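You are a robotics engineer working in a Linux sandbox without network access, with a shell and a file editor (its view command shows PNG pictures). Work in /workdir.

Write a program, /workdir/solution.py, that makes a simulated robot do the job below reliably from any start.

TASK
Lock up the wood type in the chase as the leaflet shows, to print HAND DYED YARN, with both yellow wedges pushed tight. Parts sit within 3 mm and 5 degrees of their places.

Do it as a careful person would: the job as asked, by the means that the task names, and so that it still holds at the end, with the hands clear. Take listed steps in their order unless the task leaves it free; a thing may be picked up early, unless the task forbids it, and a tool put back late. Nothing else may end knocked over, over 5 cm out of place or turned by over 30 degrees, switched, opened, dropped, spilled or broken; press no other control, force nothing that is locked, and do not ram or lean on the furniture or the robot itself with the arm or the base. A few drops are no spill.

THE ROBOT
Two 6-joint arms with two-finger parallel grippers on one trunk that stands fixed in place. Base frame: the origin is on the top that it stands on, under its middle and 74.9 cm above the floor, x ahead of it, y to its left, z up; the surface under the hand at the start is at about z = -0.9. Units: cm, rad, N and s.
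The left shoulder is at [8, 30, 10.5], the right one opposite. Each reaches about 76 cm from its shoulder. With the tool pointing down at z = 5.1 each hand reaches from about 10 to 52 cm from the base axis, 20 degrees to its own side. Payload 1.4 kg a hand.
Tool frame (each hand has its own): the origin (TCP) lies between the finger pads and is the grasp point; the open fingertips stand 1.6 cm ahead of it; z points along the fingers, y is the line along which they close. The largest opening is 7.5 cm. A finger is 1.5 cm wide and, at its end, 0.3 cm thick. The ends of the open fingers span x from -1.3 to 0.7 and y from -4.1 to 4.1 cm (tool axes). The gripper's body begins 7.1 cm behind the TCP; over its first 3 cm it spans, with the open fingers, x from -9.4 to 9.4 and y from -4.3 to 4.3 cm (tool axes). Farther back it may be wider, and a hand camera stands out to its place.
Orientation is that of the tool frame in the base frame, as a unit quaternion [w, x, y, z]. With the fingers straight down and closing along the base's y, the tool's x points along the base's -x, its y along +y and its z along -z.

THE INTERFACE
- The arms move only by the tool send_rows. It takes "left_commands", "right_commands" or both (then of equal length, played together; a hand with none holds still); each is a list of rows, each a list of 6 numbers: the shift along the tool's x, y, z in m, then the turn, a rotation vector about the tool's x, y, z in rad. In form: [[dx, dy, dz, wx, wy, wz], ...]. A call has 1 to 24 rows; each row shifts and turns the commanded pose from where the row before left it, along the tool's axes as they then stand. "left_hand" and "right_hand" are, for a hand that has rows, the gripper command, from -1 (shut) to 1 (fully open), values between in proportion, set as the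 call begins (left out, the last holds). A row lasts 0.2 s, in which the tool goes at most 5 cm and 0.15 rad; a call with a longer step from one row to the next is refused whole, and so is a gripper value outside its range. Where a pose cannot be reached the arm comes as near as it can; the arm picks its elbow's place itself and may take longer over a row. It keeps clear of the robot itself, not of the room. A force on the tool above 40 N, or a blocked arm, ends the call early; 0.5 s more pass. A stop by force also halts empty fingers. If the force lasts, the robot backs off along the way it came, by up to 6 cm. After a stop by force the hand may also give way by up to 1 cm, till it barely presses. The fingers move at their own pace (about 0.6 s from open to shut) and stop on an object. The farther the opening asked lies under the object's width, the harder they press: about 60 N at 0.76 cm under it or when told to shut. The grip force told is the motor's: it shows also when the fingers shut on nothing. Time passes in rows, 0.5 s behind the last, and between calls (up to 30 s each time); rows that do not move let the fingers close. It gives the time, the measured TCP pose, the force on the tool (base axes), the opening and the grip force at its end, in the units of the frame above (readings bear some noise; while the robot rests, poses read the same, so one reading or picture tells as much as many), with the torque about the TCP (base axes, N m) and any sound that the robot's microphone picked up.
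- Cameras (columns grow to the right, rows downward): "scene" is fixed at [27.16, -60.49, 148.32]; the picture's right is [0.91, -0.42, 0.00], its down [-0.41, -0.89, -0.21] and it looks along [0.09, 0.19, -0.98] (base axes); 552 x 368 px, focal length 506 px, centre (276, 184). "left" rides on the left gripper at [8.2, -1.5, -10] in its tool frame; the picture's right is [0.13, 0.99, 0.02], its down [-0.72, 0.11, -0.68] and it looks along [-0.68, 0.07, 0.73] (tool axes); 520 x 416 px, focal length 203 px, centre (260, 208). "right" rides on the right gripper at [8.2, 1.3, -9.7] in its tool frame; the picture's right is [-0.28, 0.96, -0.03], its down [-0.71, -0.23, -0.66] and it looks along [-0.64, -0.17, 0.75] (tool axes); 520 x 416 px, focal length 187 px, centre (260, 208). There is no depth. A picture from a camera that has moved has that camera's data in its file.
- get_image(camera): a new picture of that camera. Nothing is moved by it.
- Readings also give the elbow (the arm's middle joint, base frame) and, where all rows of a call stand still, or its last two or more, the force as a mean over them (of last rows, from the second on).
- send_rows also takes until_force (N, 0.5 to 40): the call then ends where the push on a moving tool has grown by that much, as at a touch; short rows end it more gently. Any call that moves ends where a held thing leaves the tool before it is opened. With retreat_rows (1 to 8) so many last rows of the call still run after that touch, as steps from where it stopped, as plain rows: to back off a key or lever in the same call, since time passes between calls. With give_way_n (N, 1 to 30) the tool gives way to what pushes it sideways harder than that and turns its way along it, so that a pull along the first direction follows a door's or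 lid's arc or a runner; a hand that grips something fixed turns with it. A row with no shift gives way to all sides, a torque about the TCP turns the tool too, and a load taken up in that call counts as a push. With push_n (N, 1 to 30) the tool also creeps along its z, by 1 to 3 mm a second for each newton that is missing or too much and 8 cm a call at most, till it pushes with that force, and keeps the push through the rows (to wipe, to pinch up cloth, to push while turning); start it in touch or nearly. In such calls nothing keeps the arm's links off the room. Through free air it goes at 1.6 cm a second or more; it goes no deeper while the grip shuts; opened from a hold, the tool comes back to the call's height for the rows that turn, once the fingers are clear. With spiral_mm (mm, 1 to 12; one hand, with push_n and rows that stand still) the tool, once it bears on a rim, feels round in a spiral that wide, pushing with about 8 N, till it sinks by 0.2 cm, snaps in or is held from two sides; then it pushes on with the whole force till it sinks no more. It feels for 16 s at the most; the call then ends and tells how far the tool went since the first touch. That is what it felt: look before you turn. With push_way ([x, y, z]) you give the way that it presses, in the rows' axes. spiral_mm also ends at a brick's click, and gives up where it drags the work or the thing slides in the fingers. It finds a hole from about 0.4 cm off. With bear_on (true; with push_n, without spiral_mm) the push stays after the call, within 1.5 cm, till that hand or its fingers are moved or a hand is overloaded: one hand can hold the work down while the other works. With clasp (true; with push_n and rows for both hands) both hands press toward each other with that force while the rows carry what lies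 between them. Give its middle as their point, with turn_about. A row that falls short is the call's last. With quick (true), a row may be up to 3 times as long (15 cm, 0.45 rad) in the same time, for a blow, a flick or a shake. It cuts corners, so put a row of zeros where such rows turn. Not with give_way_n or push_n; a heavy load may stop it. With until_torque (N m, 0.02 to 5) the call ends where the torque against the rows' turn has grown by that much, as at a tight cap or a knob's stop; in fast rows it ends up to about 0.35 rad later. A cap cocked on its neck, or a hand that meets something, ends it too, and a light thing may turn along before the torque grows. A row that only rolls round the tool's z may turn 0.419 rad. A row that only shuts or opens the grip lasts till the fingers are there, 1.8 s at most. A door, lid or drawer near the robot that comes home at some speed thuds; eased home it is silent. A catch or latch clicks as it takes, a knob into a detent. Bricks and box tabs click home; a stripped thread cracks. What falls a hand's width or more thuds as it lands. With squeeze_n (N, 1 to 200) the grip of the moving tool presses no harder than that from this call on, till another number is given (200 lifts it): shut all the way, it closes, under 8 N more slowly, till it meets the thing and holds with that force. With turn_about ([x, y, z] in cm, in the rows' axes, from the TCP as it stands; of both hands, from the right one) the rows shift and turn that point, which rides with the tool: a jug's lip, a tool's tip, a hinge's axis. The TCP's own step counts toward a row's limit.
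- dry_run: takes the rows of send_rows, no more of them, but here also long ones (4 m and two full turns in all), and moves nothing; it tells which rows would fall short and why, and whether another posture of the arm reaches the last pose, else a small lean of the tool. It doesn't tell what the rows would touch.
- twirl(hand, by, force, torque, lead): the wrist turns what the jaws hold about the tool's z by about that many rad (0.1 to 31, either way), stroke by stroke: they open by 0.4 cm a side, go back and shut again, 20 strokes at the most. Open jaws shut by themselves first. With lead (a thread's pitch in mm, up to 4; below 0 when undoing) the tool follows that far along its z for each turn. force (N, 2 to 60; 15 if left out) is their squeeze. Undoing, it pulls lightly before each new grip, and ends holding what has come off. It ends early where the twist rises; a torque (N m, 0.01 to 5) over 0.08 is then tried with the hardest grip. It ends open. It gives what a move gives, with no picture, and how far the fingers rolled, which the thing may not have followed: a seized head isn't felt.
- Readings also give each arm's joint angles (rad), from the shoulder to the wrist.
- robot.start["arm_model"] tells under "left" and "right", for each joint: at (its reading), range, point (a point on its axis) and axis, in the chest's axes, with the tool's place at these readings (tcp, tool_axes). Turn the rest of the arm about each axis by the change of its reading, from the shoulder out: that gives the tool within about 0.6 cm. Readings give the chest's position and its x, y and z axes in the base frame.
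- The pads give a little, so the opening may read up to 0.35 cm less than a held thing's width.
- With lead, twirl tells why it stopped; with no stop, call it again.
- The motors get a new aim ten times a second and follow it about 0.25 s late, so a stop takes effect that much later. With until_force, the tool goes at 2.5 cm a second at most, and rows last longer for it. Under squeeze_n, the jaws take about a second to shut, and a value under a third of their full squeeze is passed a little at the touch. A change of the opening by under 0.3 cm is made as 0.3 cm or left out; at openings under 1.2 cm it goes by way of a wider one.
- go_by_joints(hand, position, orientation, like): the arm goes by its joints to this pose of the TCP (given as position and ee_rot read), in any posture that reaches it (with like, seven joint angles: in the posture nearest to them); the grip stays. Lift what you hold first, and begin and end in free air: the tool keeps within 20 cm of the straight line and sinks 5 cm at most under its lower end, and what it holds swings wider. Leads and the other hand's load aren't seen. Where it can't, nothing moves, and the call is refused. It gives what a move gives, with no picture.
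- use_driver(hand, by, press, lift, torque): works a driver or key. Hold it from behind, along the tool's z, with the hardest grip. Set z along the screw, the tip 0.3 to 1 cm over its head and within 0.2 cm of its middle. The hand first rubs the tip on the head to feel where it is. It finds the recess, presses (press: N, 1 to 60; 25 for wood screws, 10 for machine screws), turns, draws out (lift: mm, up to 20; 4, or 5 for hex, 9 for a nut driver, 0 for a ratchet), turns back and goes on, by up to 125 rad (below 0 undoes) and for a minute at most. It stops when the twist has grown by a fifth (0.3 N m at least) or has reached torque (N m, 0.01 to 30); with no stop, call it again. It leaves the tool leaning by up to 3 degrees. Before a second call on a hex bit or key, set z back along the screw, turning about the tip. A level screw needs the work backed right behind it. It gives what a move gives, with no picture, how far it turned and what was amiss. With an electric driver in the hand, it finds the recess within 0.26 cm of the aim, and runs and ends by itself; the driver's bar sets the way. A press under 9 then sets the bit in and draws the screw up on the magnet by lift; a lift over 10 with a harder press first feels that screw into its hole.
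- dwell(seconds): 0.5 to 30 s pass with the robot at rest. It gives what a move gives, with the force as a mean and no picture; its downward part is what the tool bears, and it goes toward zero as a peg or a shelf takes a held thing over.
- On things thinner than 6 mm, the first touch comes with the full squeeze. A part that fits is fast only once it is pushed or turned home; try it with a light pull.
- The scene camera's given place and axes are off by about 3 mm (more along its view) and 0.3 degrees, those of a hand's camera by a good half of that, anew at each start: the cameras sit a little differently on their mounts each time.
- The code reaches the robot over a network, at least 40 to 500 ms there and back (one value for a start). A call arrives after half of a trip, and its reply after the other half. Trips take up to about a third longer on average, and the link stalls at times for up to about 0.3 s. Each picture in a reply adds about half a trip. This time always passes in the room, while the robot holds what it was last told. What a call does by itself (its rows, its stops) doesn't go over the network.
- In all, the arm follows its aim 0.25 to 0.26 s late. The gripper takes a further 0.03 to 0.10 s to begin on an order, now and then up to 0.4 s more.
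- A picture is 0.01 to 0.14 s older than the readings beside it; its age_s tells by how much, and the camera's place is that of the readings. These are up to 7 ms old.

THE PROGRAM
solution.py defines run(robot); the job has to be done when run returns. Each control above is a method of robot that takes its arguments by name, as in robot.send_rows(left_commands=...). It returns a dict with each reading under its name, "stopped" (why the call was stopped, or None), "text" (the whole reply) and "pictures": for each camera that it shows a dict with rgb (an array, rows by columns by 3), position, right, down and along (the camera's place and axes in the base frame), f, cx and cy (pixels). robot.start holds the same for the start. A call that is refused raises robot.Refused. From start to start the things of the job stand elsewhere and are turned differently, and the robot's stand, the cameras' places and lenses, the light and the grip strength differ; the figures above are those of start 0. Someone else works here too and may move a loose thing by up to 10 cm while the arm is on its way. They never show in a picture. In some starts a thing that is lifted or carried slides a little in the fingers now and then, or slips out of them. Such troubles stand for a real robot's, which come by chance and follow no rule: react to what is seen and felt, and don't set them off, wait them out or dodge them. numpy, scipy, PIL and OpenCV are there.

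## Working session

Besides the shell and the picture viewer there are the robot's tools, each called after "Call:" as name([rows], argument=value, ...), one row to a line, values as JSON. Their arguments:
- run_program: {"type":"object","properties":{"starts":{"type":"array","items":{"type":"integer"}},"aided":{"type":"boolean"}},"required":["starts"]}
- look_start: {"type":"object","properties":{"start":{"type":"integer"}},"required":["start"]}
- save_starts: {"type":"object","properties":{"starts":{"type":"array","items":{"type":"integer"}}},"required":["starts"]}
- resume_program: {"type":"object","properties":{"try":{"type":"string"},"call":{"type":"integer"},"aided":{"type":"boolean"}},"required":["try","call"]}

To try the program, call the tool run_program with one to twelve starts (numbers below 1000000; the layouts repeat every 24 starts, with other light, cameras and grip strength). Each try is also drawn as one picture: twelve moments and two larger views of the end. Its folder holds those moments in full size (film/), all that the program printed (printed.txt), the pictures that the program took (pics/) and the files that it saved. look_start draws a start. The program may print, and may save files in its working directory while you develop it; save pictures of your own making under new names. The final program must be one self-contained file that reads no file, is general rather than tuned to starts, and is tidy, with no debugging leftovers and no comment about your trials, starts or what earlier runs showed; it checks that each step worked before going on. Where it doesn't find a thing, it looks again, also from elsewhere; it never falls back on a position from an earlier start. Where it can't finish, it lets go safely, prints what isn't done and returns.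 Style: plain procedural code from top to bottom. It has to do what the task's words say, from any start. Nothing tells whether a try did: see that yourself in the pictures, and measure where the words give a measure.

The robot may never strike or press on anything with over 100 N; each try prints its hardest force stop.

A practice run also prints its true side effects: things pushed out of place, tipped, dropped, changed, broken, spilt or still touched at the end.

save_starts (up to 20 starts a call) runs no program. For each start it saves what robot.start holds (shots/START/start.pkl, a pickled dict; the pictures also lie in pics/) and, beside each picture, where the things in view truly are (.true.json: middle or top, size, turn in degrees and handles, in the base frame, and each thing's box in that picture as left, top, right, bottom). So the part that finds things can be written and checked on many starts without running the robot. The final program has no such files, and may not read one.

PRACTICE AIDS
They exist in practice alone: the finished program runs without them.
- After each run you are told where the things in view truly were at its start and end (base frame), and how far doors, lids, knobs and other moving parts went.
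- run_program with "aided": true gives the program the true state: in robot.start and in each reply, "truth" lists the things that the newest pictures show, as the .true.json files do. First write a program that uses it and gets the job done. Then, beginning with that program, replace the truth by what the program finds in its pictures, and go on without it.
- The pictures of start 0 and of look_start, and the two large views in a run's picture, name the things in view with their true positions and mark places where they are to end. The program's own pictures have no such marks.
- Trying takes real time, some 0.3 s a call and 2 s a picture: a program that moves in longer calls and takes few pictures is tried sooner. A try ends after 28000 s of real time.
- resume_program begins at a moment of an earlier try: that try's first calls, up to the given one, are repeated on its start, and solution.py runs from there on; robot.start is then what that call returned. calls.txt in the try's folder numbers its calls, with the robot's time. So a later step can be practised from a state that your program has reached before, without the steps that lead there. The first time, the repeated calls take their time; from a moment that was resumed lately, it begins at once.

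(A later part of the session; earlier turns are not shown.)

```bash
cd /workdir; python3 - <<'E'
import cv2,numpy as np
for k in range(18,36,6):
    ims=[cv2.imread(f'shots/{i}/pics/000_scene.png') for i in range(k,k+6)]
    cv2.imwrite(f'v/m{k}.png',np.vstack([np.hstack(ims[:3]),np.hstack(ims[3:])]))
import json,pickle
for i in range(40):
    d=pickle.load(open(f'shots/{i}/start.pkl','rb'))
    th={}
    for c in ['scene','left','right']:
        for t in json.load(open(f'shots/{i}/pics/000_{c}.true.json'))['things']:
            th[(t['name'],tuple(t['centre']))]=t
    ch=[t for t in th.values() if t['name']=='iron chase']
    p=d['pictures']['scene']
    print(i,len(th),'chase',[(c['centre'],c['size'],c['yaw'],c['foot_top_z']) for c in ch],'cam',p['position'],p['f'],'tilted',[(t['name'],t['tilt']) for t in th.values() if t['tilt']>3], d['pictures']['left']['f'],d['pictures']['right']['f'])
names=set()
for i in range(40):
    for c in ['scene','left','right']:
        for t in json.load(open(f'shots/{i}/pics/000_{c}.true.json'))['things']:
            names.add((t['name'],tuple(t['size'])))
for n in sorted(names): print(n)
E
```

```text
0 16 chase [([44.9, -22.7, 0.0], [20.4, 21.9, 1.7], -31.0, [-0.9, 0.9])] cam [ 27.16 -60.49 148.32] 505.5 tilted [] 203.3 186.7
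1 16 chase [([29.9, -21.9, 0.0], [22.1, 23.8, 1.9], -42.0, [-0.9, 1.0])] cam [ 12.87 -44.9  110.54] 340.3 tilted [] 186.7 199.9
2 16 chase [([31.4, 4.7, 0.1], [20.6, 22.2, 1.7], -98.0, [-0.8, 1.0])] cam [ -1.92  -4.03 105.09] 439.4 tilted [] 201.8 168.1
3 16 chase [([34.3, -0.2, 0.4], [20.8, 22.4, 1.8], -93.0, [-0.5, 1.3])] cam [  2.93   6.48 106.82] 505.5 tilted [] 174.6 194.1
4 16 chase [([37.7, -16.8, 0.3], [20.1, 21.7, 1.7], -56.0, [-0.6, 1.1])] cam [ 25.65 -47.61 115.64] 417.7 tilted [] 179.2 194.9
5 16 chase [([41.0, -18.7, 0.1], [20.0, 21.6, 1.7], -47.0, [-0.8, 0.9])] cam [ 15.58 -38.4  116.17] 390.8 tilted [] 203.5 175.3
6 16 chase [([38.5, -16.5, 0.8], [19.5, 21.0, 1.7], -29.0, [-0.1, 1.6])] cam [ 14.4  -54.01 140.15] 505.5 tilted [] 188.6 182.2
7 16 chase [([41.0, -19.7, 0.9], [20.8, 22.4, 1.8], -38.0, [0.0, 1.7])] cam [ 22.85 -40.01 116.07] 359.0 tilted [] 184.9 192.3
8 16 chase [([36.3, -28.6, 0.6], [19.5, 21.0, 1.7], -79.0, [-0.2, 1.5])] cam [ -1.65   1.55 117.59] 411.6 tilted [] 177.9 198.0
9 16 chase [([32.5, -17.3, 0.0], [22.0, 23.7, 1.9], -81.0, [-0.9, 1.0])] cam [  8.36  -5.26 109.45] 365.2 tilted [] 206.2 174.7
10 16 chase [([41.8, -20.6, 0.5], [22.2, 24.0, 1.9], -45.0, [-0.4, 1.5])] cam [ 20.19 -33.72 112.3 ] 425.0 tilted [] 174.3 175.9
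11 16 chase [([37.0, -17.1, 0.3], [20.9, 22.5, 1.8], -81.0, [-0.6, 1.2])] cam [-11.3   11.09 140.92] 467.3 tilted [] 183.6 177.0
12 16 chase [([44.6, 26.6, 0.8], [21.1, 22.7, 1.8], -140.0, [-0.1, 1.7])] cam [130.11  31.26  75.52] 450.6 tilted [] 168.0 178.0
13 16 chase [([46.3, -36.8, 0.4], [22.0, 23.7, 1.9], 99.0, [-0.5, 1.4])] cam [  8.23 -20.87 116.42] 448.0 tilted [] 197.0 169.5
14 16 chase [([44.5, 9.4, 0.7], [20.4, 22.0, 1.7], 13.0, [-0.1, 1.6])] cam [ 46.62 -16.06 106.87] 505.5 tilted [] 176.2 198.3
15 16 chase [([32.9, -21.9, 0.6], [19.4, 20.9, 1.7], -85.0, [-0.2, 1.5])] cam [-21.85  40.02  88.05] 505.5 tilted [] 195.7 206.8
16 16 chase [([31.0, -0.9, 0.3], [21.3, 23.0, 1.8], -104.0, [-0.6, 1.3])] cam [ -2.05 -10.08 110.3 ] 451.0 tilted [] 180.4 182.2
17 16 chase [([48.1, -26.0, 0.0], [19.7, 21.2, 1.7], -49.0, [-0.8, 0.9])] cam [ 12.54 -35.05 114.88] 505.5 tilted [] 199.0 199.5
18 16 chase [([29.2, -28.4, 0.2], [19.7, 21.2, 1.7], -88.0, [-0.7, 1.0])] cam [-18.32   7.32 144.53] 505.5 tilted [] 180.4 202.9
19 16 chase [([30.4, -8.8, 0.3], [21.2, 22.8, 1.8], -83.0, [-0.6, 1.2])] cam [  0.7   10.27 101.28] 340.4 tilted [] 193.2 180.6
20 16 chase [([40.6, -26.3, 0.5], [21.5, 23.2, 1.8], -50.0, [-0.4, 1.4])] cam [ 25.17 -60.17 112.43] 403.0 tilted [] 175.5 186.0
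21 16 chase [([22.7, -16.5, 0.0], [21.9, 23.5, 1.9], 14.0, [-0.9, 0.9])] cam [ 10.54 -22.22 112.36] 441.8 tilted [] 199.1 211.4
22 16 chase [([22.4, -17.4, 0.3], [19.6, 21.1, 1.7], -85.0, [-0.5, 1.1])] cam [  3.6   11.83 102.84] 348.8 tilted [] 177.3 170.6
23 16 chase [([28.5, 1.2, 0.0], [19.1, 20.6, 1.6], -80.0, [-0.8, 0.8])] cam [ -4.7  -10.96 109.68] 443.5 tilted [] 176.0 207.9
24 16 chase [([44.9, -22.7, 0.0], [20.4, 21.9, 1.7], -31.0, [-0.9, 0.9])] cam [ 12.78 -64.52 144.93] 475.2 tilted [] 174.6 187.8
25 16 chase [([29.9, -21.9, 0.0], [22.1, 23.8, 1.9], -42.0, [-0.9, 1.0])] cam [  8.52 -33.72 111.57] 359.9 tilted [] 211.8 203.8
26 16 chase [([31.4, 4.7, 0.1], [20.6, 22.2, 1.7], -98.0, [-0.8, 1.0])] cam [ -1.19  -4.15 105.33] 438.5 tilted [] 168.0 211.8
27 16 chase [([34.3, -0.2, 0.4], [20.8, 22.4, 1.8], -93.0, [-0.5, 1.3])] cam [  5.68   6.81 107.66] 505.5 tilted [] 203.6 194.7
28 16 chase [([37.7, -16.8, 0.3], [20.1, 21.7, 1.7], -56.0, [-0.6, 1.1])] cam [  46.38 -112.95  121.81] 505.5 tilted [] 169.2 189.1
29 16 chase [([41.0, -18.7, 0.1], [20.0, 21.6, 1.7], -47.0, [-0.8, 0.9])] cam [ 23.75 -41.48 117.28] 406.6 tilted [] 187.5 212.1
30 16 chase [([38.5, -16.5, 0.8], [19.5, 21.0, 1.7], -29.0, [-0.1, 1.6])] cam [  61.37 -127.62  147.48] 505.5 tilted [] 196.2 194.0
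31 16 chase [([41.0, -19.7, 0.9], [20.8, 22.4, 1.8], -38.0, [0.0, 1.7])] cam [  1.72 -36.9  110.3 ] 349.9 tilted [] 200.7 211.4
32 16 chase [([36.3, -28.6, 0.6], [19.5, 21.0, 1.7], -79.0, [-0.2, 1.5])] cam [ -1.26 -12.34 119.86] 379.7 tilted [] 204.7 187.2
33 16 chase [([32.5, -17.3, 0.0], [22.0, 23.7, 1.9], -81.0, [-0.9, 1.0])] cam [  4.2    0.72 107.74] 330.8 tilted [] 182.4 209.7
34 16 chase [([41.8, -20.6, 0.5], [22.2, 24.0, 1.9], -45.0, [-0.4, 1.5])] cam [ -6.02 -41.51 139.65] 505.5 tilted [] 171.2 167.4
35 16 chase [([37.0, -17.1, 0.3], [20.9, 22.5, 1.8], -81.0, [-0.6, 1.2])] cam [  9.5  -21.14 114.48] 422.3 tilted [] 169.3 184.8
36 16 chase [([44.6, 26.6, 0.8], [21.1, 22.7, 1.8], -140.0, [-0.1, 1.7])] cam [149.14  46.43 106.06] 505.5 tilted [] 178.1 197.5
37 16 chase [([46.3, -36.8, 0.4], [22.0, 23.7, 1.9], 99.0, [-0.5, 1.4])] cam [  2.96 -25.88 115.06] 452.2 tilted [] 189.3 205.7
38 16 chase [([44.5, 9.4, 0.7], [20.4, 22.0, 1.7], 13.0, [-0.1, 1.6])] cam [ 53.1  -10.89 107.36] 472.1 tilted [] 195.3 203.1
39 16 chase [([32.9, -21.9, 0.6], [19.4, 20.9, 1.7], -85.0, [-0.2, 1.5])] cam [-13.43 -52.35 142.57] 505.5 tilted [] 212.0 204.3
('dark taper stick', (14.0, 2.9, 1.7))
('dark taper stick', (14.2, 3.0, 1.7))
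('dark taper stick', (14.3, 3.0, 1.7))
('dark taper stick', (14.4, 3.0, 1.7))
('dark taper stick', (14.7, 3.0, 1.7))
('dark taper stick', (14.7, 3.1, 1.8))
('dark taper stick', (14.9, 3.1, 1.8))
('dark taper stick', (15.1, 3.1, 1.8))
('dark taper stick', (15.2, 3.2, 1.8))
('dark taper stick', (15.3, 3.2, 1.8))
('dark taper stick', (15.4, 3.2, 1.8))
('dark taper stick', (15.5, 3.2, 1.9))
('dark taper stick', (15.6, 3.2, 1.9))
('dark taper stick', (15.8, 3.3, 1.9))
('dark taper stick', (16.0, 3.3, 1.9))
('dark taper stick', (16.1, 3.3, 1.9))
('dark taper stick', (16.2, 3.4, 1.9))
('dark taper stick', (16.3, 3.4, 1.9))
('furniture strip', (12.6, 1.2, 1.7))
('furniture strip', (12.8, 1.2, 1.7))
('furniture strip', (12.9, 1.2, 1.7))
('furniture strip', (13.2, 1.2, 1.7))
('furniture strip', (13.2, 1.2, 1.8))
('furniture strip', (13.4, 1.3, 1.8))
('furniture strip', (13.5, 1.3, 1.8))
('furniture strip', (13.7, 1.3, 1.8))
('furniture strip', (13.8, 1.3, 1.8))
('furniture strip', (13.9, 1.3, 1.9))
('furniture strip', (14.0, 1.3, 1.9))
('furniture strip', (14.2, 1.3, 1.9))
('furniture strip', (14.4, 1.3, 1.9))
('furniture strip', (14.4, 1.4, 1.9))
('furniture strip', (14.5, 1.4, 1.9))
('furniture strip', (14.6, 1.4, 1.9))
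('iron chase', (19.1, 20.6, 1.6))
('iron chase', (19.4, 20.9, 1.7))
('iron chase', (19.5, 21.0, 1.7))
('iron chase', (19.6, 21.1, 1.7))
('iron chase', (19.7, 21.2, 1.7))
('iron chase', (20.0, 21.6, 1.7))
('iron chase', (20.1, 21.7, 1.7))
('iron chase', (20.4, 21.9, 1.7))
('iron chase', (20.4, 22.0, 1.7))
('iron chase', (20.6, 22.2, 1.7))
('iron chase', (20.8, 22.4, 1.8))
('iron chase', (20.9, 22.5, 1.8))
('iron chase', (21.1, 22.7, 1.8))
('iron chase', (21.2, 22.8, 1.8))
('iron chase', (21.3, 23.0, 1.8))
('iron chase', (21.5, 23.2, 1.8))
('iron chase', (21.9, 23.5, 1.9))
('iron chase', (22.0, 23.7, 1.9))
('iron chase', (22.1, 23.8, 1.9))
('iron chase', (22.2, 24.0, 1.9))
('letter a block', (3.3, 3.9, 2.2))
('letter a block', (3.4, 4.0, 2.2))
('letter a block', (3.5, 4.1, 2.3))
('letter a block', (3.6, 4.2, 2.3))
('letter a block', (3.6, 4.3, 2.4))
('letter a block', (3.7, 4.3, 2.4))
('letter a block', (3.7, 4.4, 2.4))
('letter a block', (3.8, 4.4, 2.4))
('letter a block', (3.8, 4.5, 2.5))
('letter a block', (3.9, 4.5, 2.5))
('letter a block', (3.9, 4.6, 2.5))
('letter d block', (3.2, 3.9, 2.2))
('letter d block', (3.2, 4.0, 2.2))
('letter d block', (3.3, 4.1, 2.3))
('letter d block', (3.4, 4.2, 2.3))
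('letter d block', (3.4, 4.3, 2.4))
('letter d block', (3.5, 4.3, 2.4))
('letter d block', (3.5, 4.4, 2.4))
('letter d block', (3.6, 4.4, 2.4))
('letter d block', (3.6, 4.5, 2.5))
('letter d block', (3.7, 4.5, 2.5))
('letter d block', (3.7, 4.6, 2.5))
('letter e block', (2.8, 3.9, 2.2))
('letter e block', (2.8, 4.0, 2.2))
('letter e block', (2.9, 4.0, 2.2))
('letter e block', (2.9, 4.1, 2.3))
('letter e block', (3.0, 4.2, 2.3))
('letter e block', (3.0, 4.3, 2.4))
('letter e block', (3.1, 4.3, 2.4))
('letter e block', (3.1, 4.4, 2.4))
('letter e block', (3.2, 4.5, 2.5))
('letter e block', (3.2, 4.6, 2.5))
('letter h block', (3.1, 3.9, 2.2))
('letter h block', (3.2, 4.0, 2.2))
('letter h block', (3.3, 4.1, 2.3))
('letter h block', (3.3, 4.2, 2.3))
('letter h block', (3.4, 4.3, 2.4))
('letter h block', (3.4, 4.4, 2.4))
('letter h block', (3.5, 4.4, 2.4))
('letter h block', (3.6, 4.5, 2.5))
('letter h block', (3.6, 4.6, 2.5))
('letter n block', (3.0, 3.9, 2.2))
('letter n block', (3.1, 4.0, 2.2))
('letter n block', (3.2, 4.1, 2.3))
('letter n block', (3.2, 4.2, 2.3))
('letter n block', (3.3, 4.3, 2.4))
('letter n block', (3.3, 4.4, 2.4))
('letter n block', (3.4, 4.4, 2.4))
('letter n block', (3.4, 4.5, 2.5))
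('letter n block', (3.5, 4.5, 2.5))
('letter n block', (3.5, 4.6, 2.5))
('letter r block', (2.7, 3.9, 2.2))
('letter r block', (2.8, 4.0, 2.2))
('letter r block', (2.9, 4.1, 2.3))
('letter r block', (2.9, 4.2, 2.3))
('letter r block', (3.0, 4.3, 2.4))
('letter r block', (3.0, 4.4, 2.4))
('letter r block', (3.1, 4.4, 2.4))
('letter r block', (3.1, 4.5, 2.5))
('letter r block', (3.2, 4.5, 2.5))
('letter r block', (3.2, 4.6, 2.5))
('letter y block', (3.5, 3.9, 2.2))
('letter y block', (3.6, 4.0, 2.2))
('letter y block', (3.7, 4.1, 2.3))
('letter y block', (3.8, 4.2, 2.3))
('letter y block', (3.8, 4.3, 2.4))
('letter y block', (3.9, 4.3, 2.4))
('letter y block', (3.9, 4.4, 2.4))
('letter y block', (4.0, 4.4, 2.4))
('letter y block', (4.0, 4.5, 2.5))
('letter y block', (4.1, 4.5, 2.5))
('letter y block', (4.1, 4.6, 2.5))
('red taper stick', (12.5, 2.8, 1.7))
('red taper stick', (12.8, 2.8, 1.7))
('red taper stick', (13.1, 2.9, 1.7))
('red taper stick', (13.2, 2.9, 1.8))
('red taper stick', (13.3, 2.9, 1.8))
('red taper stick', (13.6, 3.0, 1.8))
('wedge quoin', (4.3, 2.1, 2.1))
('wedge quoin', (4.4, 2.1, 2.1))
```

View /workdir/v/m18.png

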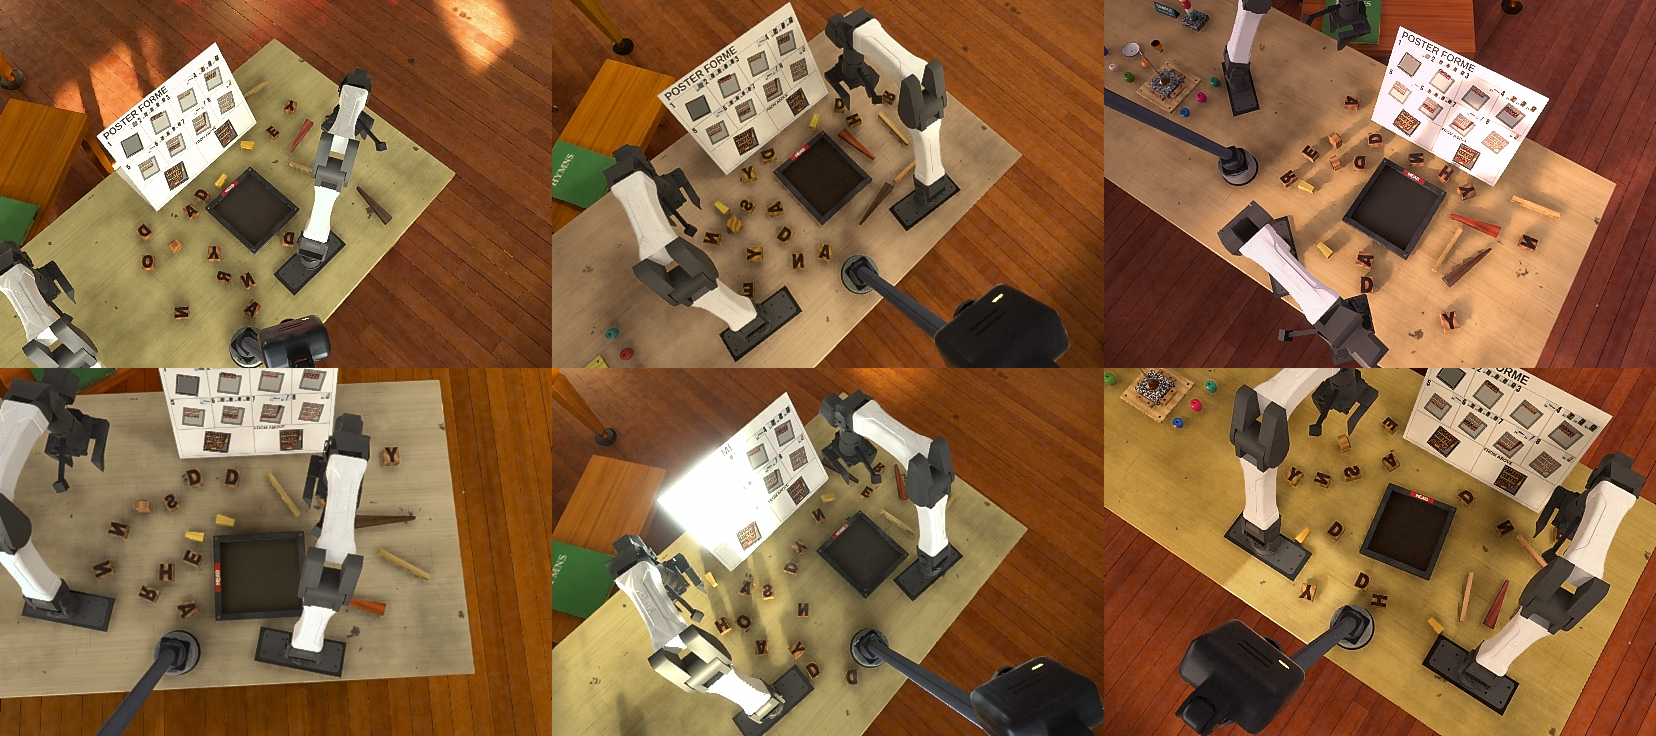

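View /workdir/v/m24.png

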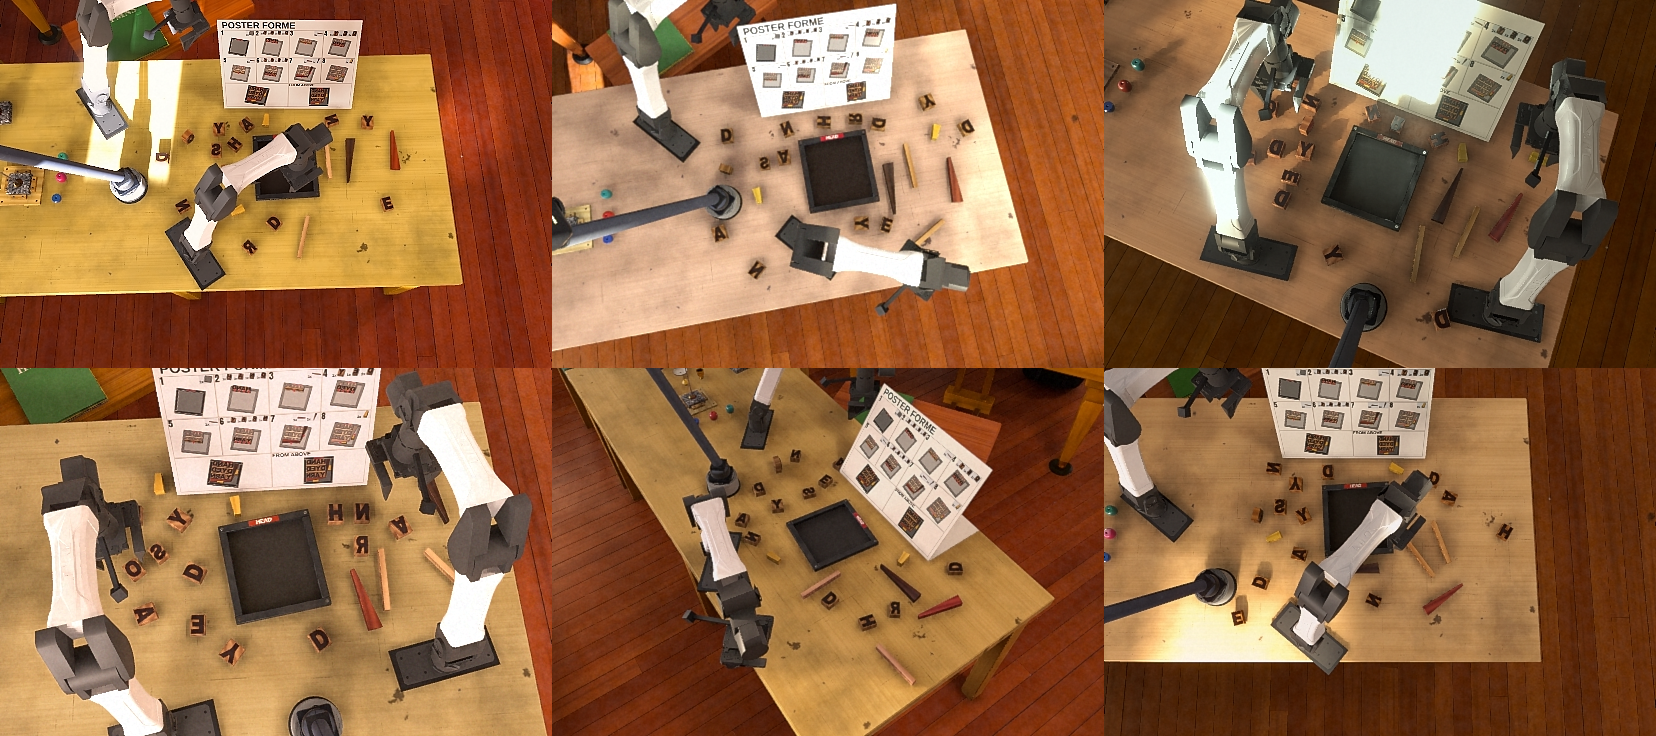

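```bash
cd /workdir; mkdir -p dev; cat > dev/k0.py <<'E'
import pickle, numpy as np
from scipy.spatial.transform import Rotation as Rot
np.set_printoptions(precision=3,suppress=True,linewidth=160)
def fk_all(m,q):
    T=np.eye(4); pts=[];axs=[]
    for i in range(7):
        a=np.array(m['axis'][i]); p=np.array(m['point'][i])
        pts.append(T[:3,:3]@p+T[:3,3]); axs.append(T[:3,:3]@a)
        if np.linalg.norm(a)<.5: continue
        R=Rot.from_rotvec(a/np.linalg.norm(a)*(q[i]-m['at'][i])).as_matrix()
        M=np.eye(4); M[:3,:3]=R; M[:3,3]=p-R@p
        T=T@M
    return np.array(pts),np.array(axs),T[:3,:3]@np.array(m['tcp'])+T[:3,3],T[:3,:3]@np.array(m['tool_axes']).T
for s in (0,1,13):
  d=pickle.load(open(f'shots/{s}/start.pkl','rb'))
  for h in ('left','right'):
    m=d['arm_model'][h]
    r=fk_all(m,[0,0,0,np.pi/2,np.pi/2,np.pi/2,0])
    if s==0 or h=='right':
        print(s,h,d['chest position']); print(np.hstack(r[:2])); print(r[2]); print(r[3])
for s in range(24):
  d=pickle.load(open(f'shots/{s}/start.pkl','rb'))
  out=[]
  for h in ('left','right'):
    R=Rot.from_quat(np.roll(d[h+'_ee_rot'],-1)).as_matrix(); p=d['pictures'][h]
    out+= [np.array(d[h+'_position']).round(0),(R.T@(p['position']-d[h+'_position'])).round(1),(R.T@p['along']).round(2)]
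  print(s,*out)
E
python3 dev/k0.py
```

```text
0 left [0.01, -0.01, 10.48]
[[ 6.    30.    -4.09   0.     0.    -1.   ]
 [ 8.    30.    -0.    -0.     1.     0.   ]
 [ 8.    30.    -0.     0.     0.     0.   ]
 [ 7.995 29.993 26.399 -0.     1.    -0.   ]
 [32.497 29.998 32.401 -0.     1.     0.   ]
 [36.453 30.006 25.007  1.     0.    -0.   ]
 [32.498 30.004 21.475  0.    -0.     1.   ]]
[28.099 30.007  8.371]
[[-1. -0. -0.]
 [-0.  1.  0.]
 [-0.  0. -1.]]
0 right [0.01, -0.01, 10.48]
[[  6.    -30.     -4.09    0.      0.      1.   ]
 [  8.    -30.      0.     -0.      1.      0.   ]
 [  8.    -30.      0.      0.      0.      0.   ]
 [  7.999 -29.992  26.406  -0.      1.     -0.   ]
 [ 32.497 -29.998  32.404  -0.      1.      0.   ]
 [ 36.445 -29.994  25.001  -1.     -0.      0.   ]
 [ 32.5   -29.998  21.468  -0.     -0.     -1.   ]]
[ 28.094 -29.996   8.373]
[[-1. -0. -0.]
 [-0.  1. -0.]
 [ 0.  0. -1.]]
1 right [0.01, 0.02, 10.48]
[[  6.    -30.     -4.09    0.      0.      1.   ]
 [  7.998 -29.997   0.      0.      1.      0.   ]
 [  7.998 -29.997   0.      0.      0.      0.   ]
 [  7.995 -30.     26.404   0.      1.     -0.   ]
 [ 32.498 -30.003  32.4     0.      1.      0.   ]
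 [ 36.449 -30.001  25.003  -1.      0.     -0.   ]
 [ 32.502 -30.007  21.47   -0.     -0.     -1.   ]]
[ 28.105 -30.001   8.369]
[[-1.  0. -0.]
 [ 0.  1. -0.]
 [ 0. -0. -1.]]
13 right [-0.0, 0.01, 10.49]
[[  6.    -30.     -4.09    0.      0.      1.   ]
 [  8.001 -29.994  -0.      0.      1.      0.   ]
 [  8.001 -29.994  -0.      0.      0.      0.   ]
 [  7.997 -29.995  26.404   0.      1.     -0.   ]
 [ 32.497 -29.999  32.398   0.      1.     -0.   ]
 [ 36.454 -30.004  24.997  -1.      0.      0.   ]
 [ 32.5   -29.997  21.467  -0.     -0.     -1.   ]]
[ 28.1   -29.997   8.376]
[[-1.  0. -0.]
 [ 0.  1. -0.]
 [ 0. -0. -1.]]
0 [39. 29. 12.] [  8.2  -1.5 -10. ] [-0.68  0.07  0.73] [ 39. -29.  13.] [ 8.1  1.3 -9.6] [-0.64 -0.17  0.75]
1 [40. 29. 12.] [ 7.6 -1.3 -9.5] [-0.71  0.08  0.7 ] [ 16. -54.  12.] [ 8.1  1.5 -9.8] [-0.61 -0.12  0.78]
2 [40. 29. 12.] [  8.3  -1.8 -10. ] [-0.59  0.15  0.8 ] [ 40. -29.  13.] [ 7.6  1.  -9.6] [-0.68 -0.19  0.71]
3 [40. 29. 12.] [ 7.6 -1.9 -9.7] [-0.71  0.09  0.7 ] [ 40. -29.  12.] [  8.5   1.9 -10. ] [-0.65 -0.19  0.73]
4 [40. 29. 11.] [ 8.4 -1.3 -9.8] [-0.67  0.21  0.71] [ 19. -63.  12.] [ 8.4  1.7 -9.8] [-0.65 -0.16  0.74]
5 [40. 29. 13.] [ 8.5 -1.9 -9.9] [-0.59  0.11  0.8 ] [ 40. -29.  12.] [ 7.7  1.5 -9.6] [-0.6  -0.09  0.8 ]
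6 [40. 30. 12.] [ 8.5 -1.7 -9.9] [-0.61  0.11  0.78] [ 40. -29.  12.] [ 8.2  1.2 -9.6] [-0.68 -0.12  0.72]
7 [40. 30. 12.] [ 7.5 -1.9 -9.6] [-0.58  0.11  0.81] [ 40. -29.  12.] [  8.4   1.2 -10. ] [-0.6  -0.18  0.77]
8 [40. 30. 11.] [  7.9  -1.5 -10.1] [-0.58  0.15  0.8 ] [ 19. -63.  12.] [ 8.6  1.3 -9.9] [-0.6  -0.14  0.78]
9 [40. 29. 11.] [ 7.9 -1.3 -9.9] [-0.63  0.11  0.77] [ 40. -29.  12.] [ 8.4  1.2 -9.8] [-0.69 -0.15  0.7 ]
10 [39. 29. 12.] [ 7.8 -1.4 -9.6] [-0.64  0.1   0.76] [ 40. -29.  12.] [ 7.7  1.3 -9.9] [-0.61 -0.11  0.79]
11 [40. 29. 12.] [  8.   -2.3 -10.1] [-0.58  0.18  0.8 ] [ 20. -52.  12.] [ 8.1  1.9 -9.6] [-0.63 -0.1   0.77]
12 [19. 62. 12.] [  8.6  -1.3 -10. ] [-0.68  0.11  0.72] [ 40. -29.  12.] [ 8.1  1.3 -9.6] [-0.71 -0.11  0.7 ]
13 [40. 30. 13.] [ 7.6 -2.2 -9.6] [-0.66  0.15  0.73] [ 16. -54.  13.] [ 8.5  1.4 -9.8] [-0.66 -0.08  0.75]
14 [40. 29. 11.] [  8.1  -2.2 -10. ] [-0.58  0.12  0.8 ] [ 40. -29.  12.] [ 7.7  2.1 -9.6] [-0.64 -0.15  0.75]
15 [40. 30. 12.] [ 8.  -2.1 -9.7] [-0.61  0.07  0.79] [ 40. -29.  12.] [  8.6   1.2 -10. ] [-0.6  -0.07  0.8 ]
16 [40. 29. 12.] [  8.   -1.2 -10. ] [-0.7   0.14  0.7 ] [ 40. -30.  12.] [ 8.   1.4 -9.4] [-0.62 -0.14  0.77]
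17 [39. 29. 12.] [ 8.2 -2.  -9.8] [-0.58  0.13  0.8 ] [ 18. -53.  12.] [ 7.2  2.  -9.5] [-0.68 -0.07  0.73]
18 [40. 29. 11.] [ 7.9 -2.1 -9.8] [-0.6   0.06  0.8 ] [ 19. -63.  12.] [ 7.9  1.7 -9.5] [-0.65 -0.1   0.75]
19 [40. 29. 11.] [  7.8  -2.2 -10. ] [-0.66  0.13  0.74] [ 40. -29.  12.] [ 8.3  1.6 -9.7] [-0.67 -0.17  0.72]
20 [40. 29. 11.] [ 7.9 -1.8 -9.6] [-0.68  0.13  0.72] [ 16. -54.  12.] [ 8.2  1.4 -9.4] [-0.69 -0.18  0.7 ]
21 [40. 29. 12.] [  8.4  -1.4 -10. ] [-0.71  0.08  0.7 ] [ 40. -29.  12.] [ 7.7  1.4 -9.5] [-0.64 -0.08  0.77]
22 [40. 29. 12.] [ 7.7 -1.6 -9.6] [-0.67  0.1   0.73] [ 40. -29.  12.] [ 7.3  1.8 -9.5] [-0.63 -0.15  0.76]
23 [39. 29. 12.] [ 8.  -1.9 -9.7] [-0.64  0.08  0.76] [ 40. -29.  12.] [ 7.8  1.4 -9.5] [-0.65 -0.19  0.74]
```

```bash
cd /workdir; cat > dev/lib0.py <<'E'
import numpy as np, cv2, pickle
from scipy.spatial.transform import Rotation as Rot
np.set_printoptions(precision=2,suppress=True,linewidth=160)
SIDE={'left':1,'right':-1}
DOWN=np.diag([-1.,1.,-1.])
def rot(v): return Rot.from_rotvec(v).as_matrix()
def rz(a): return rot([0,0,a])
def ry(a): return rot([0,a,0])
def rx(a): return rot([a,0,0])
def ik(hand,p,R):
    s=SIDE[hand]
    W=p-4.4*R[:,0]-16.63*R[:,2]-[6,30*s,10.48]
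    yaw=np.arctan2(W[1],W[0])
    phi,a,b=Rot.from_matrix(rz(-yaw)@R@DOWN).as_euler('YXZ')
    r=np.hypot(W[0],W[1])-2+7.4*np.sin(phi); z=W[2]+7.4*np.cos(phi)
    d=np.hypot(r,z); L1,L2=26.4,25.224
    if d>L1+L2-.05: return None
    q1=np.arctan2(r,z)-np.arccos((L1*L1+d*d-L2*L2)/(2*L1*d))
    q3=np.pi-np.arccos((L1*L1+L2*L2-d*d)/(2*L1*L2))+np.arctan2(6,24.5)
    return np.array([-s*yaw,q1,0,q3,phi-q1-q3+np.pi,np.pi/2+s*a,s*b])
def fk(hand,q):
    s=SIDE[hand]
    B=rz(-s*q[0]); A1=B@ry(q[1]); A2=A1@ry(q[3]-np.pi/2); A3=A2@ry(q[4]-np.pi/2)
    W=np.array([6,30*s,10.48])+B@[2,0,0]+A1@[0,0,26.4]+A2@[24.5,0,6]+A3@[0,0,-7.4]
    R=A3@rx(s*(q[5]-np.pi/2))@rz(s*q[6])@DOWN
    return W+4.4*R[:,0]+16.63*R[:,2],R
def pose(r,hand): return np.array(r[hand+'_position']),Rot.from_quat(np.roll(r[hand+'_ee_rot'],-1)).as_matrix()
S={}
LOG=[]
def init(robot):
    S['robot']=robot; S['r']=robot.start
    S['cmd']={h:pose(robot.start,h) for h in SIDE}
def send(hand,poses,**kw):
    p0,R0=S['cmd'][hand]; rows=[]
    for p,R in poses:
        rows.append([*(R0.T@(p-p0)/100),*Rot.from_matrix(R0.T@R).as_rotvec()]); p0,R0=p,R
    for i in range(0,len(rows),24):
        S['r']=S['robot'].send_rows(**{hand+'_commands':[[float(v) for v in r] for r in rows[i:i+24]]},**kw)
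        if S['r']['stopped']: print('STOP',S['r']['stopped']); break
    S['cmd'][hand]=(p0,R0)
    return S['r']
def line(hand,p,R=None,step=4.,**kw):
    p0,R0=S['cmd'][hand]; p=np.array(p,float); R=R0 if R is None else R
    w=Rot.from_matrix(R0.T@R).as_rotvec()
    n=int(max(np.linalg.norm(p-p0)/step,np.linalg.norm(w)/.14))+1
    return send(hand,[(p0+(p-p0)*t,R0@rot(w*t)) for t in np.arange(1,n+1)/n],**kw)
def jmove(hand,p,R,**kw):
    q0=ik(hand,*S['cmd'][hand]); q1=ik(hand,np.array(p,float),R)
    for n in range(1,200):
        ps=[fk(hand,q0+(q1-q0)*t) for t in np.arange(n+1)/n]
        if all(np.linalg.norm(a[0]-b[0])<4.5 and Rot.from_matrix(a[1].T@b[1]).magnitude()<.145 for a,b in zip(ps,ps[1:])): break
    return send(hand,ps[1:],**kw)
def rep(hand,tag=''):
    p,R=pose(S['r'],hand); pc,Rc=S['cmd'][hand]
    print(tag,'t',S['r']['clock'],'cmd',pc,'err',p-pc,'rot',np.degrees(Rot.from_matrix(R@Rc.T).as_rotvec()),'F',S['r'][hand+'_wrist_force'],'gap',S['r'][hand+'_finger_gap'],S['r'][hand+'_gripper_force'])
def snap(cam,tag=''):
    r=S['robot'].get_image(camera=cam)
    LOG.append(dict(tag=tag,cam=cam,r=r,last={k:v for k,v in S['r'].items() if k!='pictures'},cmd=dict(S['cmd'])))
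    return r
def dump(): pickle.dump(LOG,open('log.pkl','wb'))
E
cat > dev/e1.py <<'E'
def run(robot):
    init(robot); h='right'
    print(ik(h,*S['cmd'][h]),robot.start['right_joint angles'])
    print(robot.start.keys()); print(robot.start['truth'] if len(str(robot.start['truth']))<300 else str(robot.start['truth'])[:600])
    for i in range(2):
        r=robot.send_rows(right_commands=[[0]*6]); S['r']=r; rep(h,'zero')
    print(r['text']); print(r.keys(), r['pictures'].keys())
    line(h,[30,-29,16],DOWN); rep(h)
    jmove(h,[30,-8,16],rz(.5)@ry(-.3)@DOWN); rep(h)
    r=snap('right'); print(r['text'],r.keys())
    jmove(h,[36,-5,22],rz(.0)@ry(-.5)@DOWN); rep(h); snap('right'); snap('scene')
    jmove(h,[44,-12,12],rz(.0)@ry(-.5)@DOWN); rep(h); snap('right')
    jmove(h,[46,-14,12],rz(.1)@ry(-1.)@DOWN); rep(h); snap('right'); snap('scene')
    jmove(h,[49,-14,22],rz(.1)@ry(-1.1)@DOWN); rep(h); snap('right')
    jmove(h,[49,0,22],rz(.1)@ry(-1.1)@DOWN); rep(h); snap('right')
    jmove(h,[36,0,10],rz(.5)@DOWN); rep(h); snap('right')
    jmove(h,[36,0,6],rz(.5)@DOWN); rep(h); snap('right')
    jmove(h,[40,-16,6],rz(.0)@DOWN); rep(h); snap('right')
    jmove(h,[30,-22,6],rz(.0)@DOWN); rep(h); snap('right')
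    dump()
E
cat dev/lib0.py dev/e1.py > solution.py
python3 - <<'E'
import pickle,numpy as np
d=pickle.load(open('/workdir/shots/3/start.pkl','rb'));p=d['pictures']['scene']
def bp(u,v,z):
    r=p['along']+p['right']*(u-p['cx'])/p['f']+p['down']*(v-p['cy'])/p['f']; return p['position']+r*(z-p['position'][2])/r[2]
print(bp(177,124,-.5),bp(370,117,-.5),bp(235,136,0),bp(160,112,0))
E
```

```text
[56.44123616 17.46104273 -0.5       ] [ 47.85282274 -26.66456056  -0.5       ] [50.16384384  4.98216465  0.        ] [60.12141265 20.74196581  0.        ]
```

Call:
run_program(starts=[3], aided=true)

```text
start 3: the program ran to its end; ended at 18 s after 25 calls; force stops 0; side effects: none; picture: runs/004_start3/film.png
truly, at the start (base frame, cm): iron chase middle [34.3, -0.2, 0.4], turned -93.0 degrees; letter d block middle [48.2, 32.9, 0.7], turned 130.0 degrees; letter n block middle [53.4, 27.2, 0.7], turned -103.0 degrees; letter a block middle [35.5, -30.0, 0.7], turned 102.0 degrees; letter h block middle [42.3, -16.8, 0.7], turned 76.0 degrees; furniture strip middle [23.0, -37.0, 0.5], turned -152.0 degrees; letter d block middle [16.1, -5.5, 0.7], turned 109.0 degrees; letter e block middle [25.6, 18.6, 0.7], turned -103.0 degrees; letter y block middle [49.8, 17.7, 0.7], turned -51.0 degrees; letter d block middle [36.9, 16.9, 0.7], turned 141.0 degrees; furniture strip middle [25.1, -22.7, 0.5], turned 168.0 degrees; letter n block middle [40.9, -22.7, 0.7], turned -105.0 degrees; letter r block middle [33.5, -20.2, 0.7], turned -106.0 degrees; letter a block middle [30.7, 28.9, 0.7], turned -172.0 degrees; letter y block middle [18.2, 13.0, 0.7], turned 38.0 degrees; dark taper stick middle [41.6, -40.9, 0.5], turned 8.0 degrees
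truly, at the end (base frame, cm): iron chase middle [34.3, -0.2, 0.4], turned -93.0 degrees; letter d block middle [48.2, 32.9, 0.7], turned 130.0 degrees; letter n block middle [53.4, 27.2, 0.7], turned -103.0 degrees; letter a block middle [35.5, -30.0, 0.7], turned 102.0 degrees; letter h block middle [42.3, -16.8, 0.7], turned 76.0 degrees; furniture strip middle [23.0, -37.0, 0.5], turned -152.0 degrees; letter d block middle [16.1, -5.5, 0.7], turned 109.0 degrees; letter e block middle [25.6, 18.6, 0.7], turned -103.0 degrees; letter y block middle [49.8, 17.7, 0.7], turned -51.0 degrees; letter d block middle [36.9, 16.9, 0.7], turned 141.0 degrees; furniture strip middle [25.1, -22.7, 0.5], turned 168.0 degrees; letter n block middle [40.9, -22.7, 0.7], turned -105.0 degrees; letter r block middle [33.5, -20.2, 0.7], turned -106.0 degrees; letter a block middle [30.7, 28.9, 0.7], turned -172.0 degrees; letter y block middle [18.2, 13.0, 0.7], turned 38.0 degrees; dark taper stick middle [41.6, -40.9, 0.5], turned 8.0 degrees
eft_wrist_force: [0.0, 0.4, 0.5]
left_mean force: [0.14, 0.09, 0.06]
left_wrist_torque: [-0.01, 0.0, 0.0]
left_finger_gap: 7.49
left_gripper_force: 0.1
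left_joint angles: [0.01, 0.436, 0.0, 1.311, 1.41, 1.559, 0.014]
left_elbow: [19.2, 29.9, 34.4]
right_position: [39.88, -29.46, 11.99]
right_ee_rot: [-0.01, 0.003, 1.0, 0.004]
right_wrist_force: [-0.4, 1.0, 0.0]
right_mean force: [-0.03, 0.19, -0.15]
right_wrist_torque: [-0.01, -0.02, 0.03]
right_finger_gap: 7.49
right_gripper_force: 0.0
right_joint angles: [0.01, 0.454, 0.0, 1.288, 1.419, 1.562, 0.016]
right_elbow: [19.6, -29.9, 34.2]
right joints allow a turn about the tool's z of: [2.094, -2.094]
chest position: [-0.0, 0.01, 10.5]
chest axes: [[1.0, 0.0, 0.0], [0.0, 1.0, 0.0], [0.0, 0.0, 1.0]]
dict_keys(['stopped', 'text', 'clock', 'left_position', 'left_ee_rot', 'left_wrist_force', 'left_mean force', 'left_wrist_torque', 'left_finger_gap', 'left_gripper_force', 'left_joint angles', 'left_elbow', 'right_position', 'right_ee_rot', 'right_wrist_force', 'right_mean force', 'right_wrist_torque', 'right_finger_gap', 'right_gripper_force', 'right_joint angles', 'right_elbow', "right joints allow a turn about the tool's z of", 'chest position', 'chest axes', 'truth', 'pictures']) dict_keys([])
 t 2.7 cmd [ 30. -29.  16.] err [ 0.65 -0.14 -0.1 ] rot [ 0.46 -0.34  0.11] F [3.3, -0.9, 1.7] gap 7.49 0.0
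 t 4.5 cmd [30. -8. 16.] err [-0.14 -0.41 -0.12] rot [-0.48  0.67  0.48] F [-2.9, -3.7, -3.0] gap 7.49 0.0
taken dict_keys(['stopped', 'text', 'taken', 'truth', 'pictures'])
 t 6.0 cmd [36. -5. 22.] err [0.01 0.   0.26] rot [ 0.69 -0.31  0.53] F [-0.9, -0.2, -0.6] gap 7.49 0.1
 t 7.5 cmd [ 44. -12.  12.] err [-0.45  0.12 -0.39] rot [-0.42  0.77 -0.22] F [3.1, 1.7, 1.8] gap 7.49 0.0
 t 9.0 cmd [ 46. -14.  12.] err [-0.16  0.48 -0.44] rot [0.18 0.99 0.54] F [3.3, 1.9, 1.0] gap 7.49 0.0
 t 10.4 cmd [ 49. -14.  22.] err [ 0.03  0.2  -0.8 ] rot [-0.03  0.55  0.19] F [-1.8, 0.9, -2.2] gap 7.49 0.1
 t 11.9 cmd [49. -0. 22.] err [ 0.02 -0.18  0.16] rot [ 0.48 -0.51  0.33] F [-2.8, -3.2, -3.1] gap 7.49 0.1
 t 14.3 cmd [36. -0. 10.] err [0.94 0.14 0.4 ] rot [ 1.33 -3.8  -0.63] F [-2.2, -2.5, -0.3] gap 7.49 0.0
 t 15.2 cmd [36. -0.  6.] err [ 0.81  0.   -0.68] rot [-0.38 -2.23 -0.52] F [3.8, 4.2, 1.1] gap 7.49 0.1
 t 16.8 cmd [ 40. -16.   6.] err [ 0.65  0.16 -0.42] rot [-0.11 -1.95  0.46] F [5.9, 1.9, 0.4] gap 7.49 0.0
 t 18.1 cmd [ 30. -22.   6.] err [ 0.86  0.16 -0.6 ] rot [-0.11 -1.95 -0.34] F [3.9, 1.1, 0.5] gap 7.49 0.0
```

```bash
cd /workdir; ls runs/004_start3 runs/004_start3/*/; head -c 1500 runs/004_start3/printed.txt; echo; head -5 runs/004_start3/calls.txt | cut -c1-200
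```

```text
runs/004_start3:
calls.txt
film
film.png
log.pkl
pics
printed.txt
solution.py

runs/004_start3/film/:
00_0s.png
01_0s.png
02_6s.png
03_6s.png
04_6s.png
05_6s.png
06_9s.png
07_9s.png
08_14s.png
09_14s.png
10_18s.png
11_18s.png

runs/004_start3/pics/:
000_left.json
000_left.png
000_right.json
000_right.png
000_scene.json
000_scene.png
005_right.json
005_right.png
008_right.json
008_right.png
009_scene.json
009_scene.png
011_right.json
011_right.png
013_right.json
013_right.png
014_scene.json
014_scene.png
016_right.json
016_right.png
018_right.json
018_right.png
021_right.json
021_right.png
023_right.json
023_right.png
025_right.json
025_right.png
027_right.json
027_right.png
[0.01 0.45 0.   1.29 1.42 1.56 0.01] [0.009, 0.454, 0.0, 1.288, 1.419, 1.562, 0.016]
dict_keys(['stopped', 'text', 'clock', 'left_position', 'left_ee_rot', 'left_wrist_force', 'left_wrist_torque', 'left_finger_gap', 'left_gripper_force', 'left_joint angles', 'left_elbow', 'right_position', 'right_ee_rot', 'right_wrist_force', 'right_wrist_torque', 'right_finger_gap', 'right_gripper_force', 'right_joint angles', 'right_elbow', 'chest position', 'chest axes', 'truth', 'pictures', 'arm_model'])
[{'name': 'iron chase', 'centre': [34.3, -0.2, 0.4], 'size': [20.8, 22.4, 1.8], 'yaw': -93.0, 'tilt': 0, 'foot_top_z': [-0.5, 1.3]}, {'name': 'letter d block', 'centre': [48.2, 32.9, 0.7], 'size': [3.4, 4.3, 2.4], 'yaw': 130.0, 'tilt': 0, 'foot_top_z': [-0.5, 1.9]}, {'name': 'letter n block', 'centre': [53.4, 27.2, 0.7], 'size': [3.3, 4.3, 2.4], 'yaw': -103.0, 'tilt': 0, 'foot_top_z': [-0.5, 1.9]}, {'name': 'letter a block', 'centre': [35.5, -30.0, 0.7], 'size': [3.6, 4.3, 2.4], 'yaw': 102.0, 'tilt': 0, 'foot_top_z': [-0.5, 1.9]}, {'name': 'letter h block', 'centre': [42.3, -16.8, 0.7], 'size'
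zero t 0.8 cmd [ 39.87 -29.49  12.  ] err [ 0.01  0.03 -0.01] rot [0. 0. 0.] F [0.6, 0.5, 0.3] gap 7.49 0.2
zero t 1.5 cmd [ 39.87 -29.49  12.  ] err [ 0.01  0.03 -0.01] rot [0. 0. 0.] F [-0.4, 1.0, 0.0] gap 7.49 0.0
clock: 1.5
left_position: [39.54, 29.39, 12.08]
left_ee_rot: [-0.009, -0.002, 1.0, -0.006]
left_wrist_force: [0.0, 0.4, 0.5]
left_mean force: [0.14, 0.09, 0.06]
left_wrist_torque: [-0.0
1 0.8 s send_rows
2 1.5 s send_rows
3 2.7 s send_rows
4 4.5 s send_rows
5 4.5 s get_image
```

View /workdir/runs/004_start3/film.png

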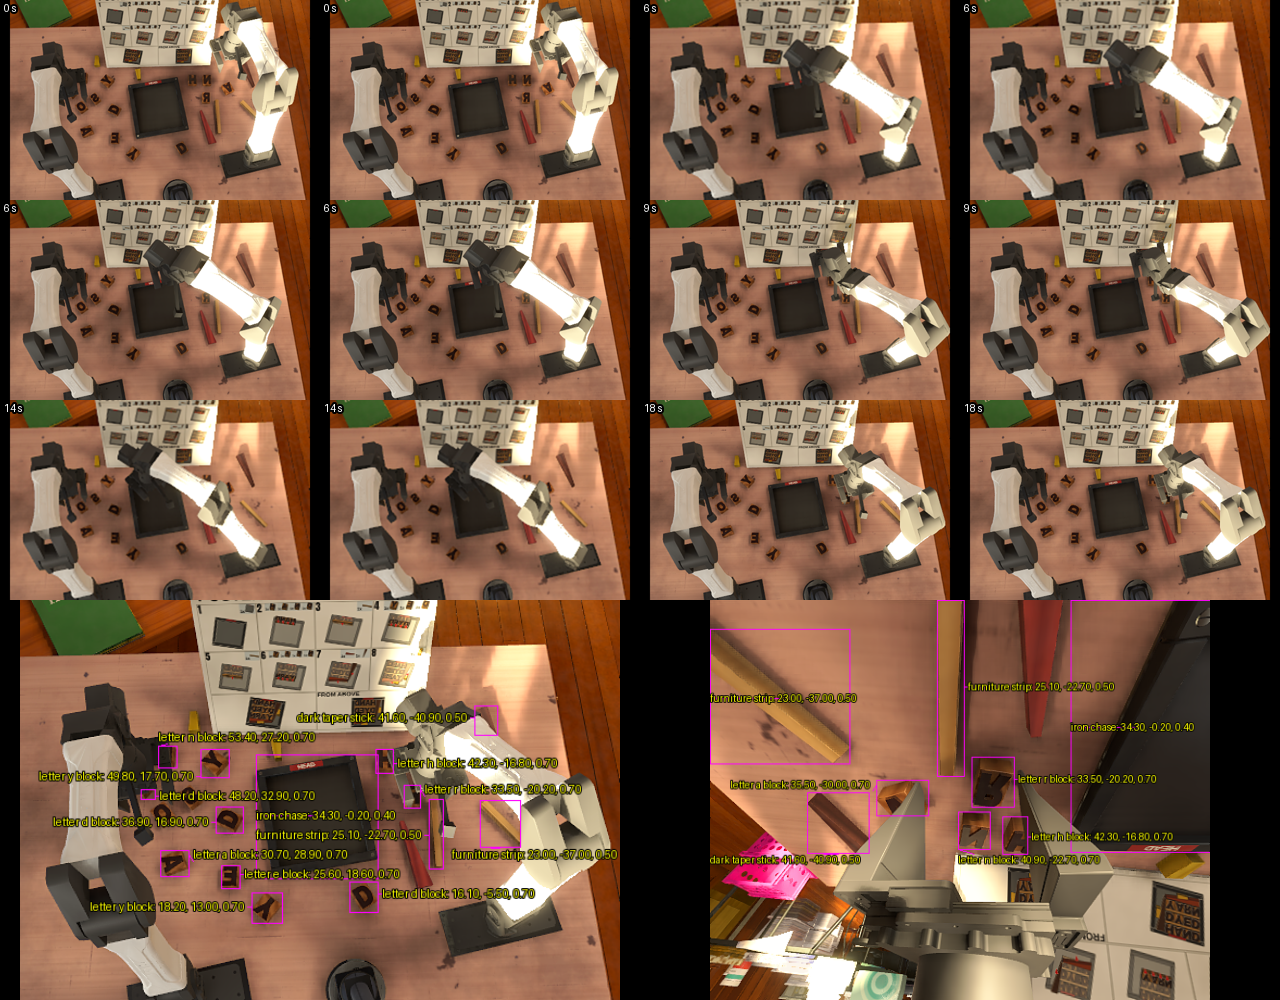

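```bash
cd /workdir; cat > mont.py <<'E'
import sys,cv2,numpy as np
# mont.py out cols scale rot files...
out,cols,s,r=sys.argv[1],int(sys.argv[2]),float(sys.argv[3]),int(sys.argv[4])
ims=[]
for f in sys.argv[5:]:
    im=cv2.imread(f)
    if r and im.shape[1]==520: im=im[::-1,::-1]
    c=np.zeros((416,552 if any('scene' in g for g in sys.argv[5:]) else 520,3),np.uint8); c[:im.shape[0],:im.shape[1]]=im[:416,:c.shape[1]]
    c=cv2.resize(c,None,fx=s,fy=s,interpolation=cv2.INTER_CUBIC if s>1 else cv2.INTER_AREA)
    cv2.putText(c,f.split('/')[-1][:-4],(3,14),0,.5,(0,255,255),1); ims.append(c)
while len(ims)%cols: ims.append(ims[0]*0)
cv2.imwrite(out,np.vstack([np.hstack(ims[i:i+cols]) for i in range(0,len(ims),cols)]))
E
P=runs/004_start3/pics; python3 mont.py v/a.png 3 1.1 1 $P/005_right.png $P/008_right.png $P/011_right.png $P/013_right.png $P/016_right.png $P/018_right.png $P/021_right.png $P/023_right.png $P/025_right.png
```

```text
(no output)
```

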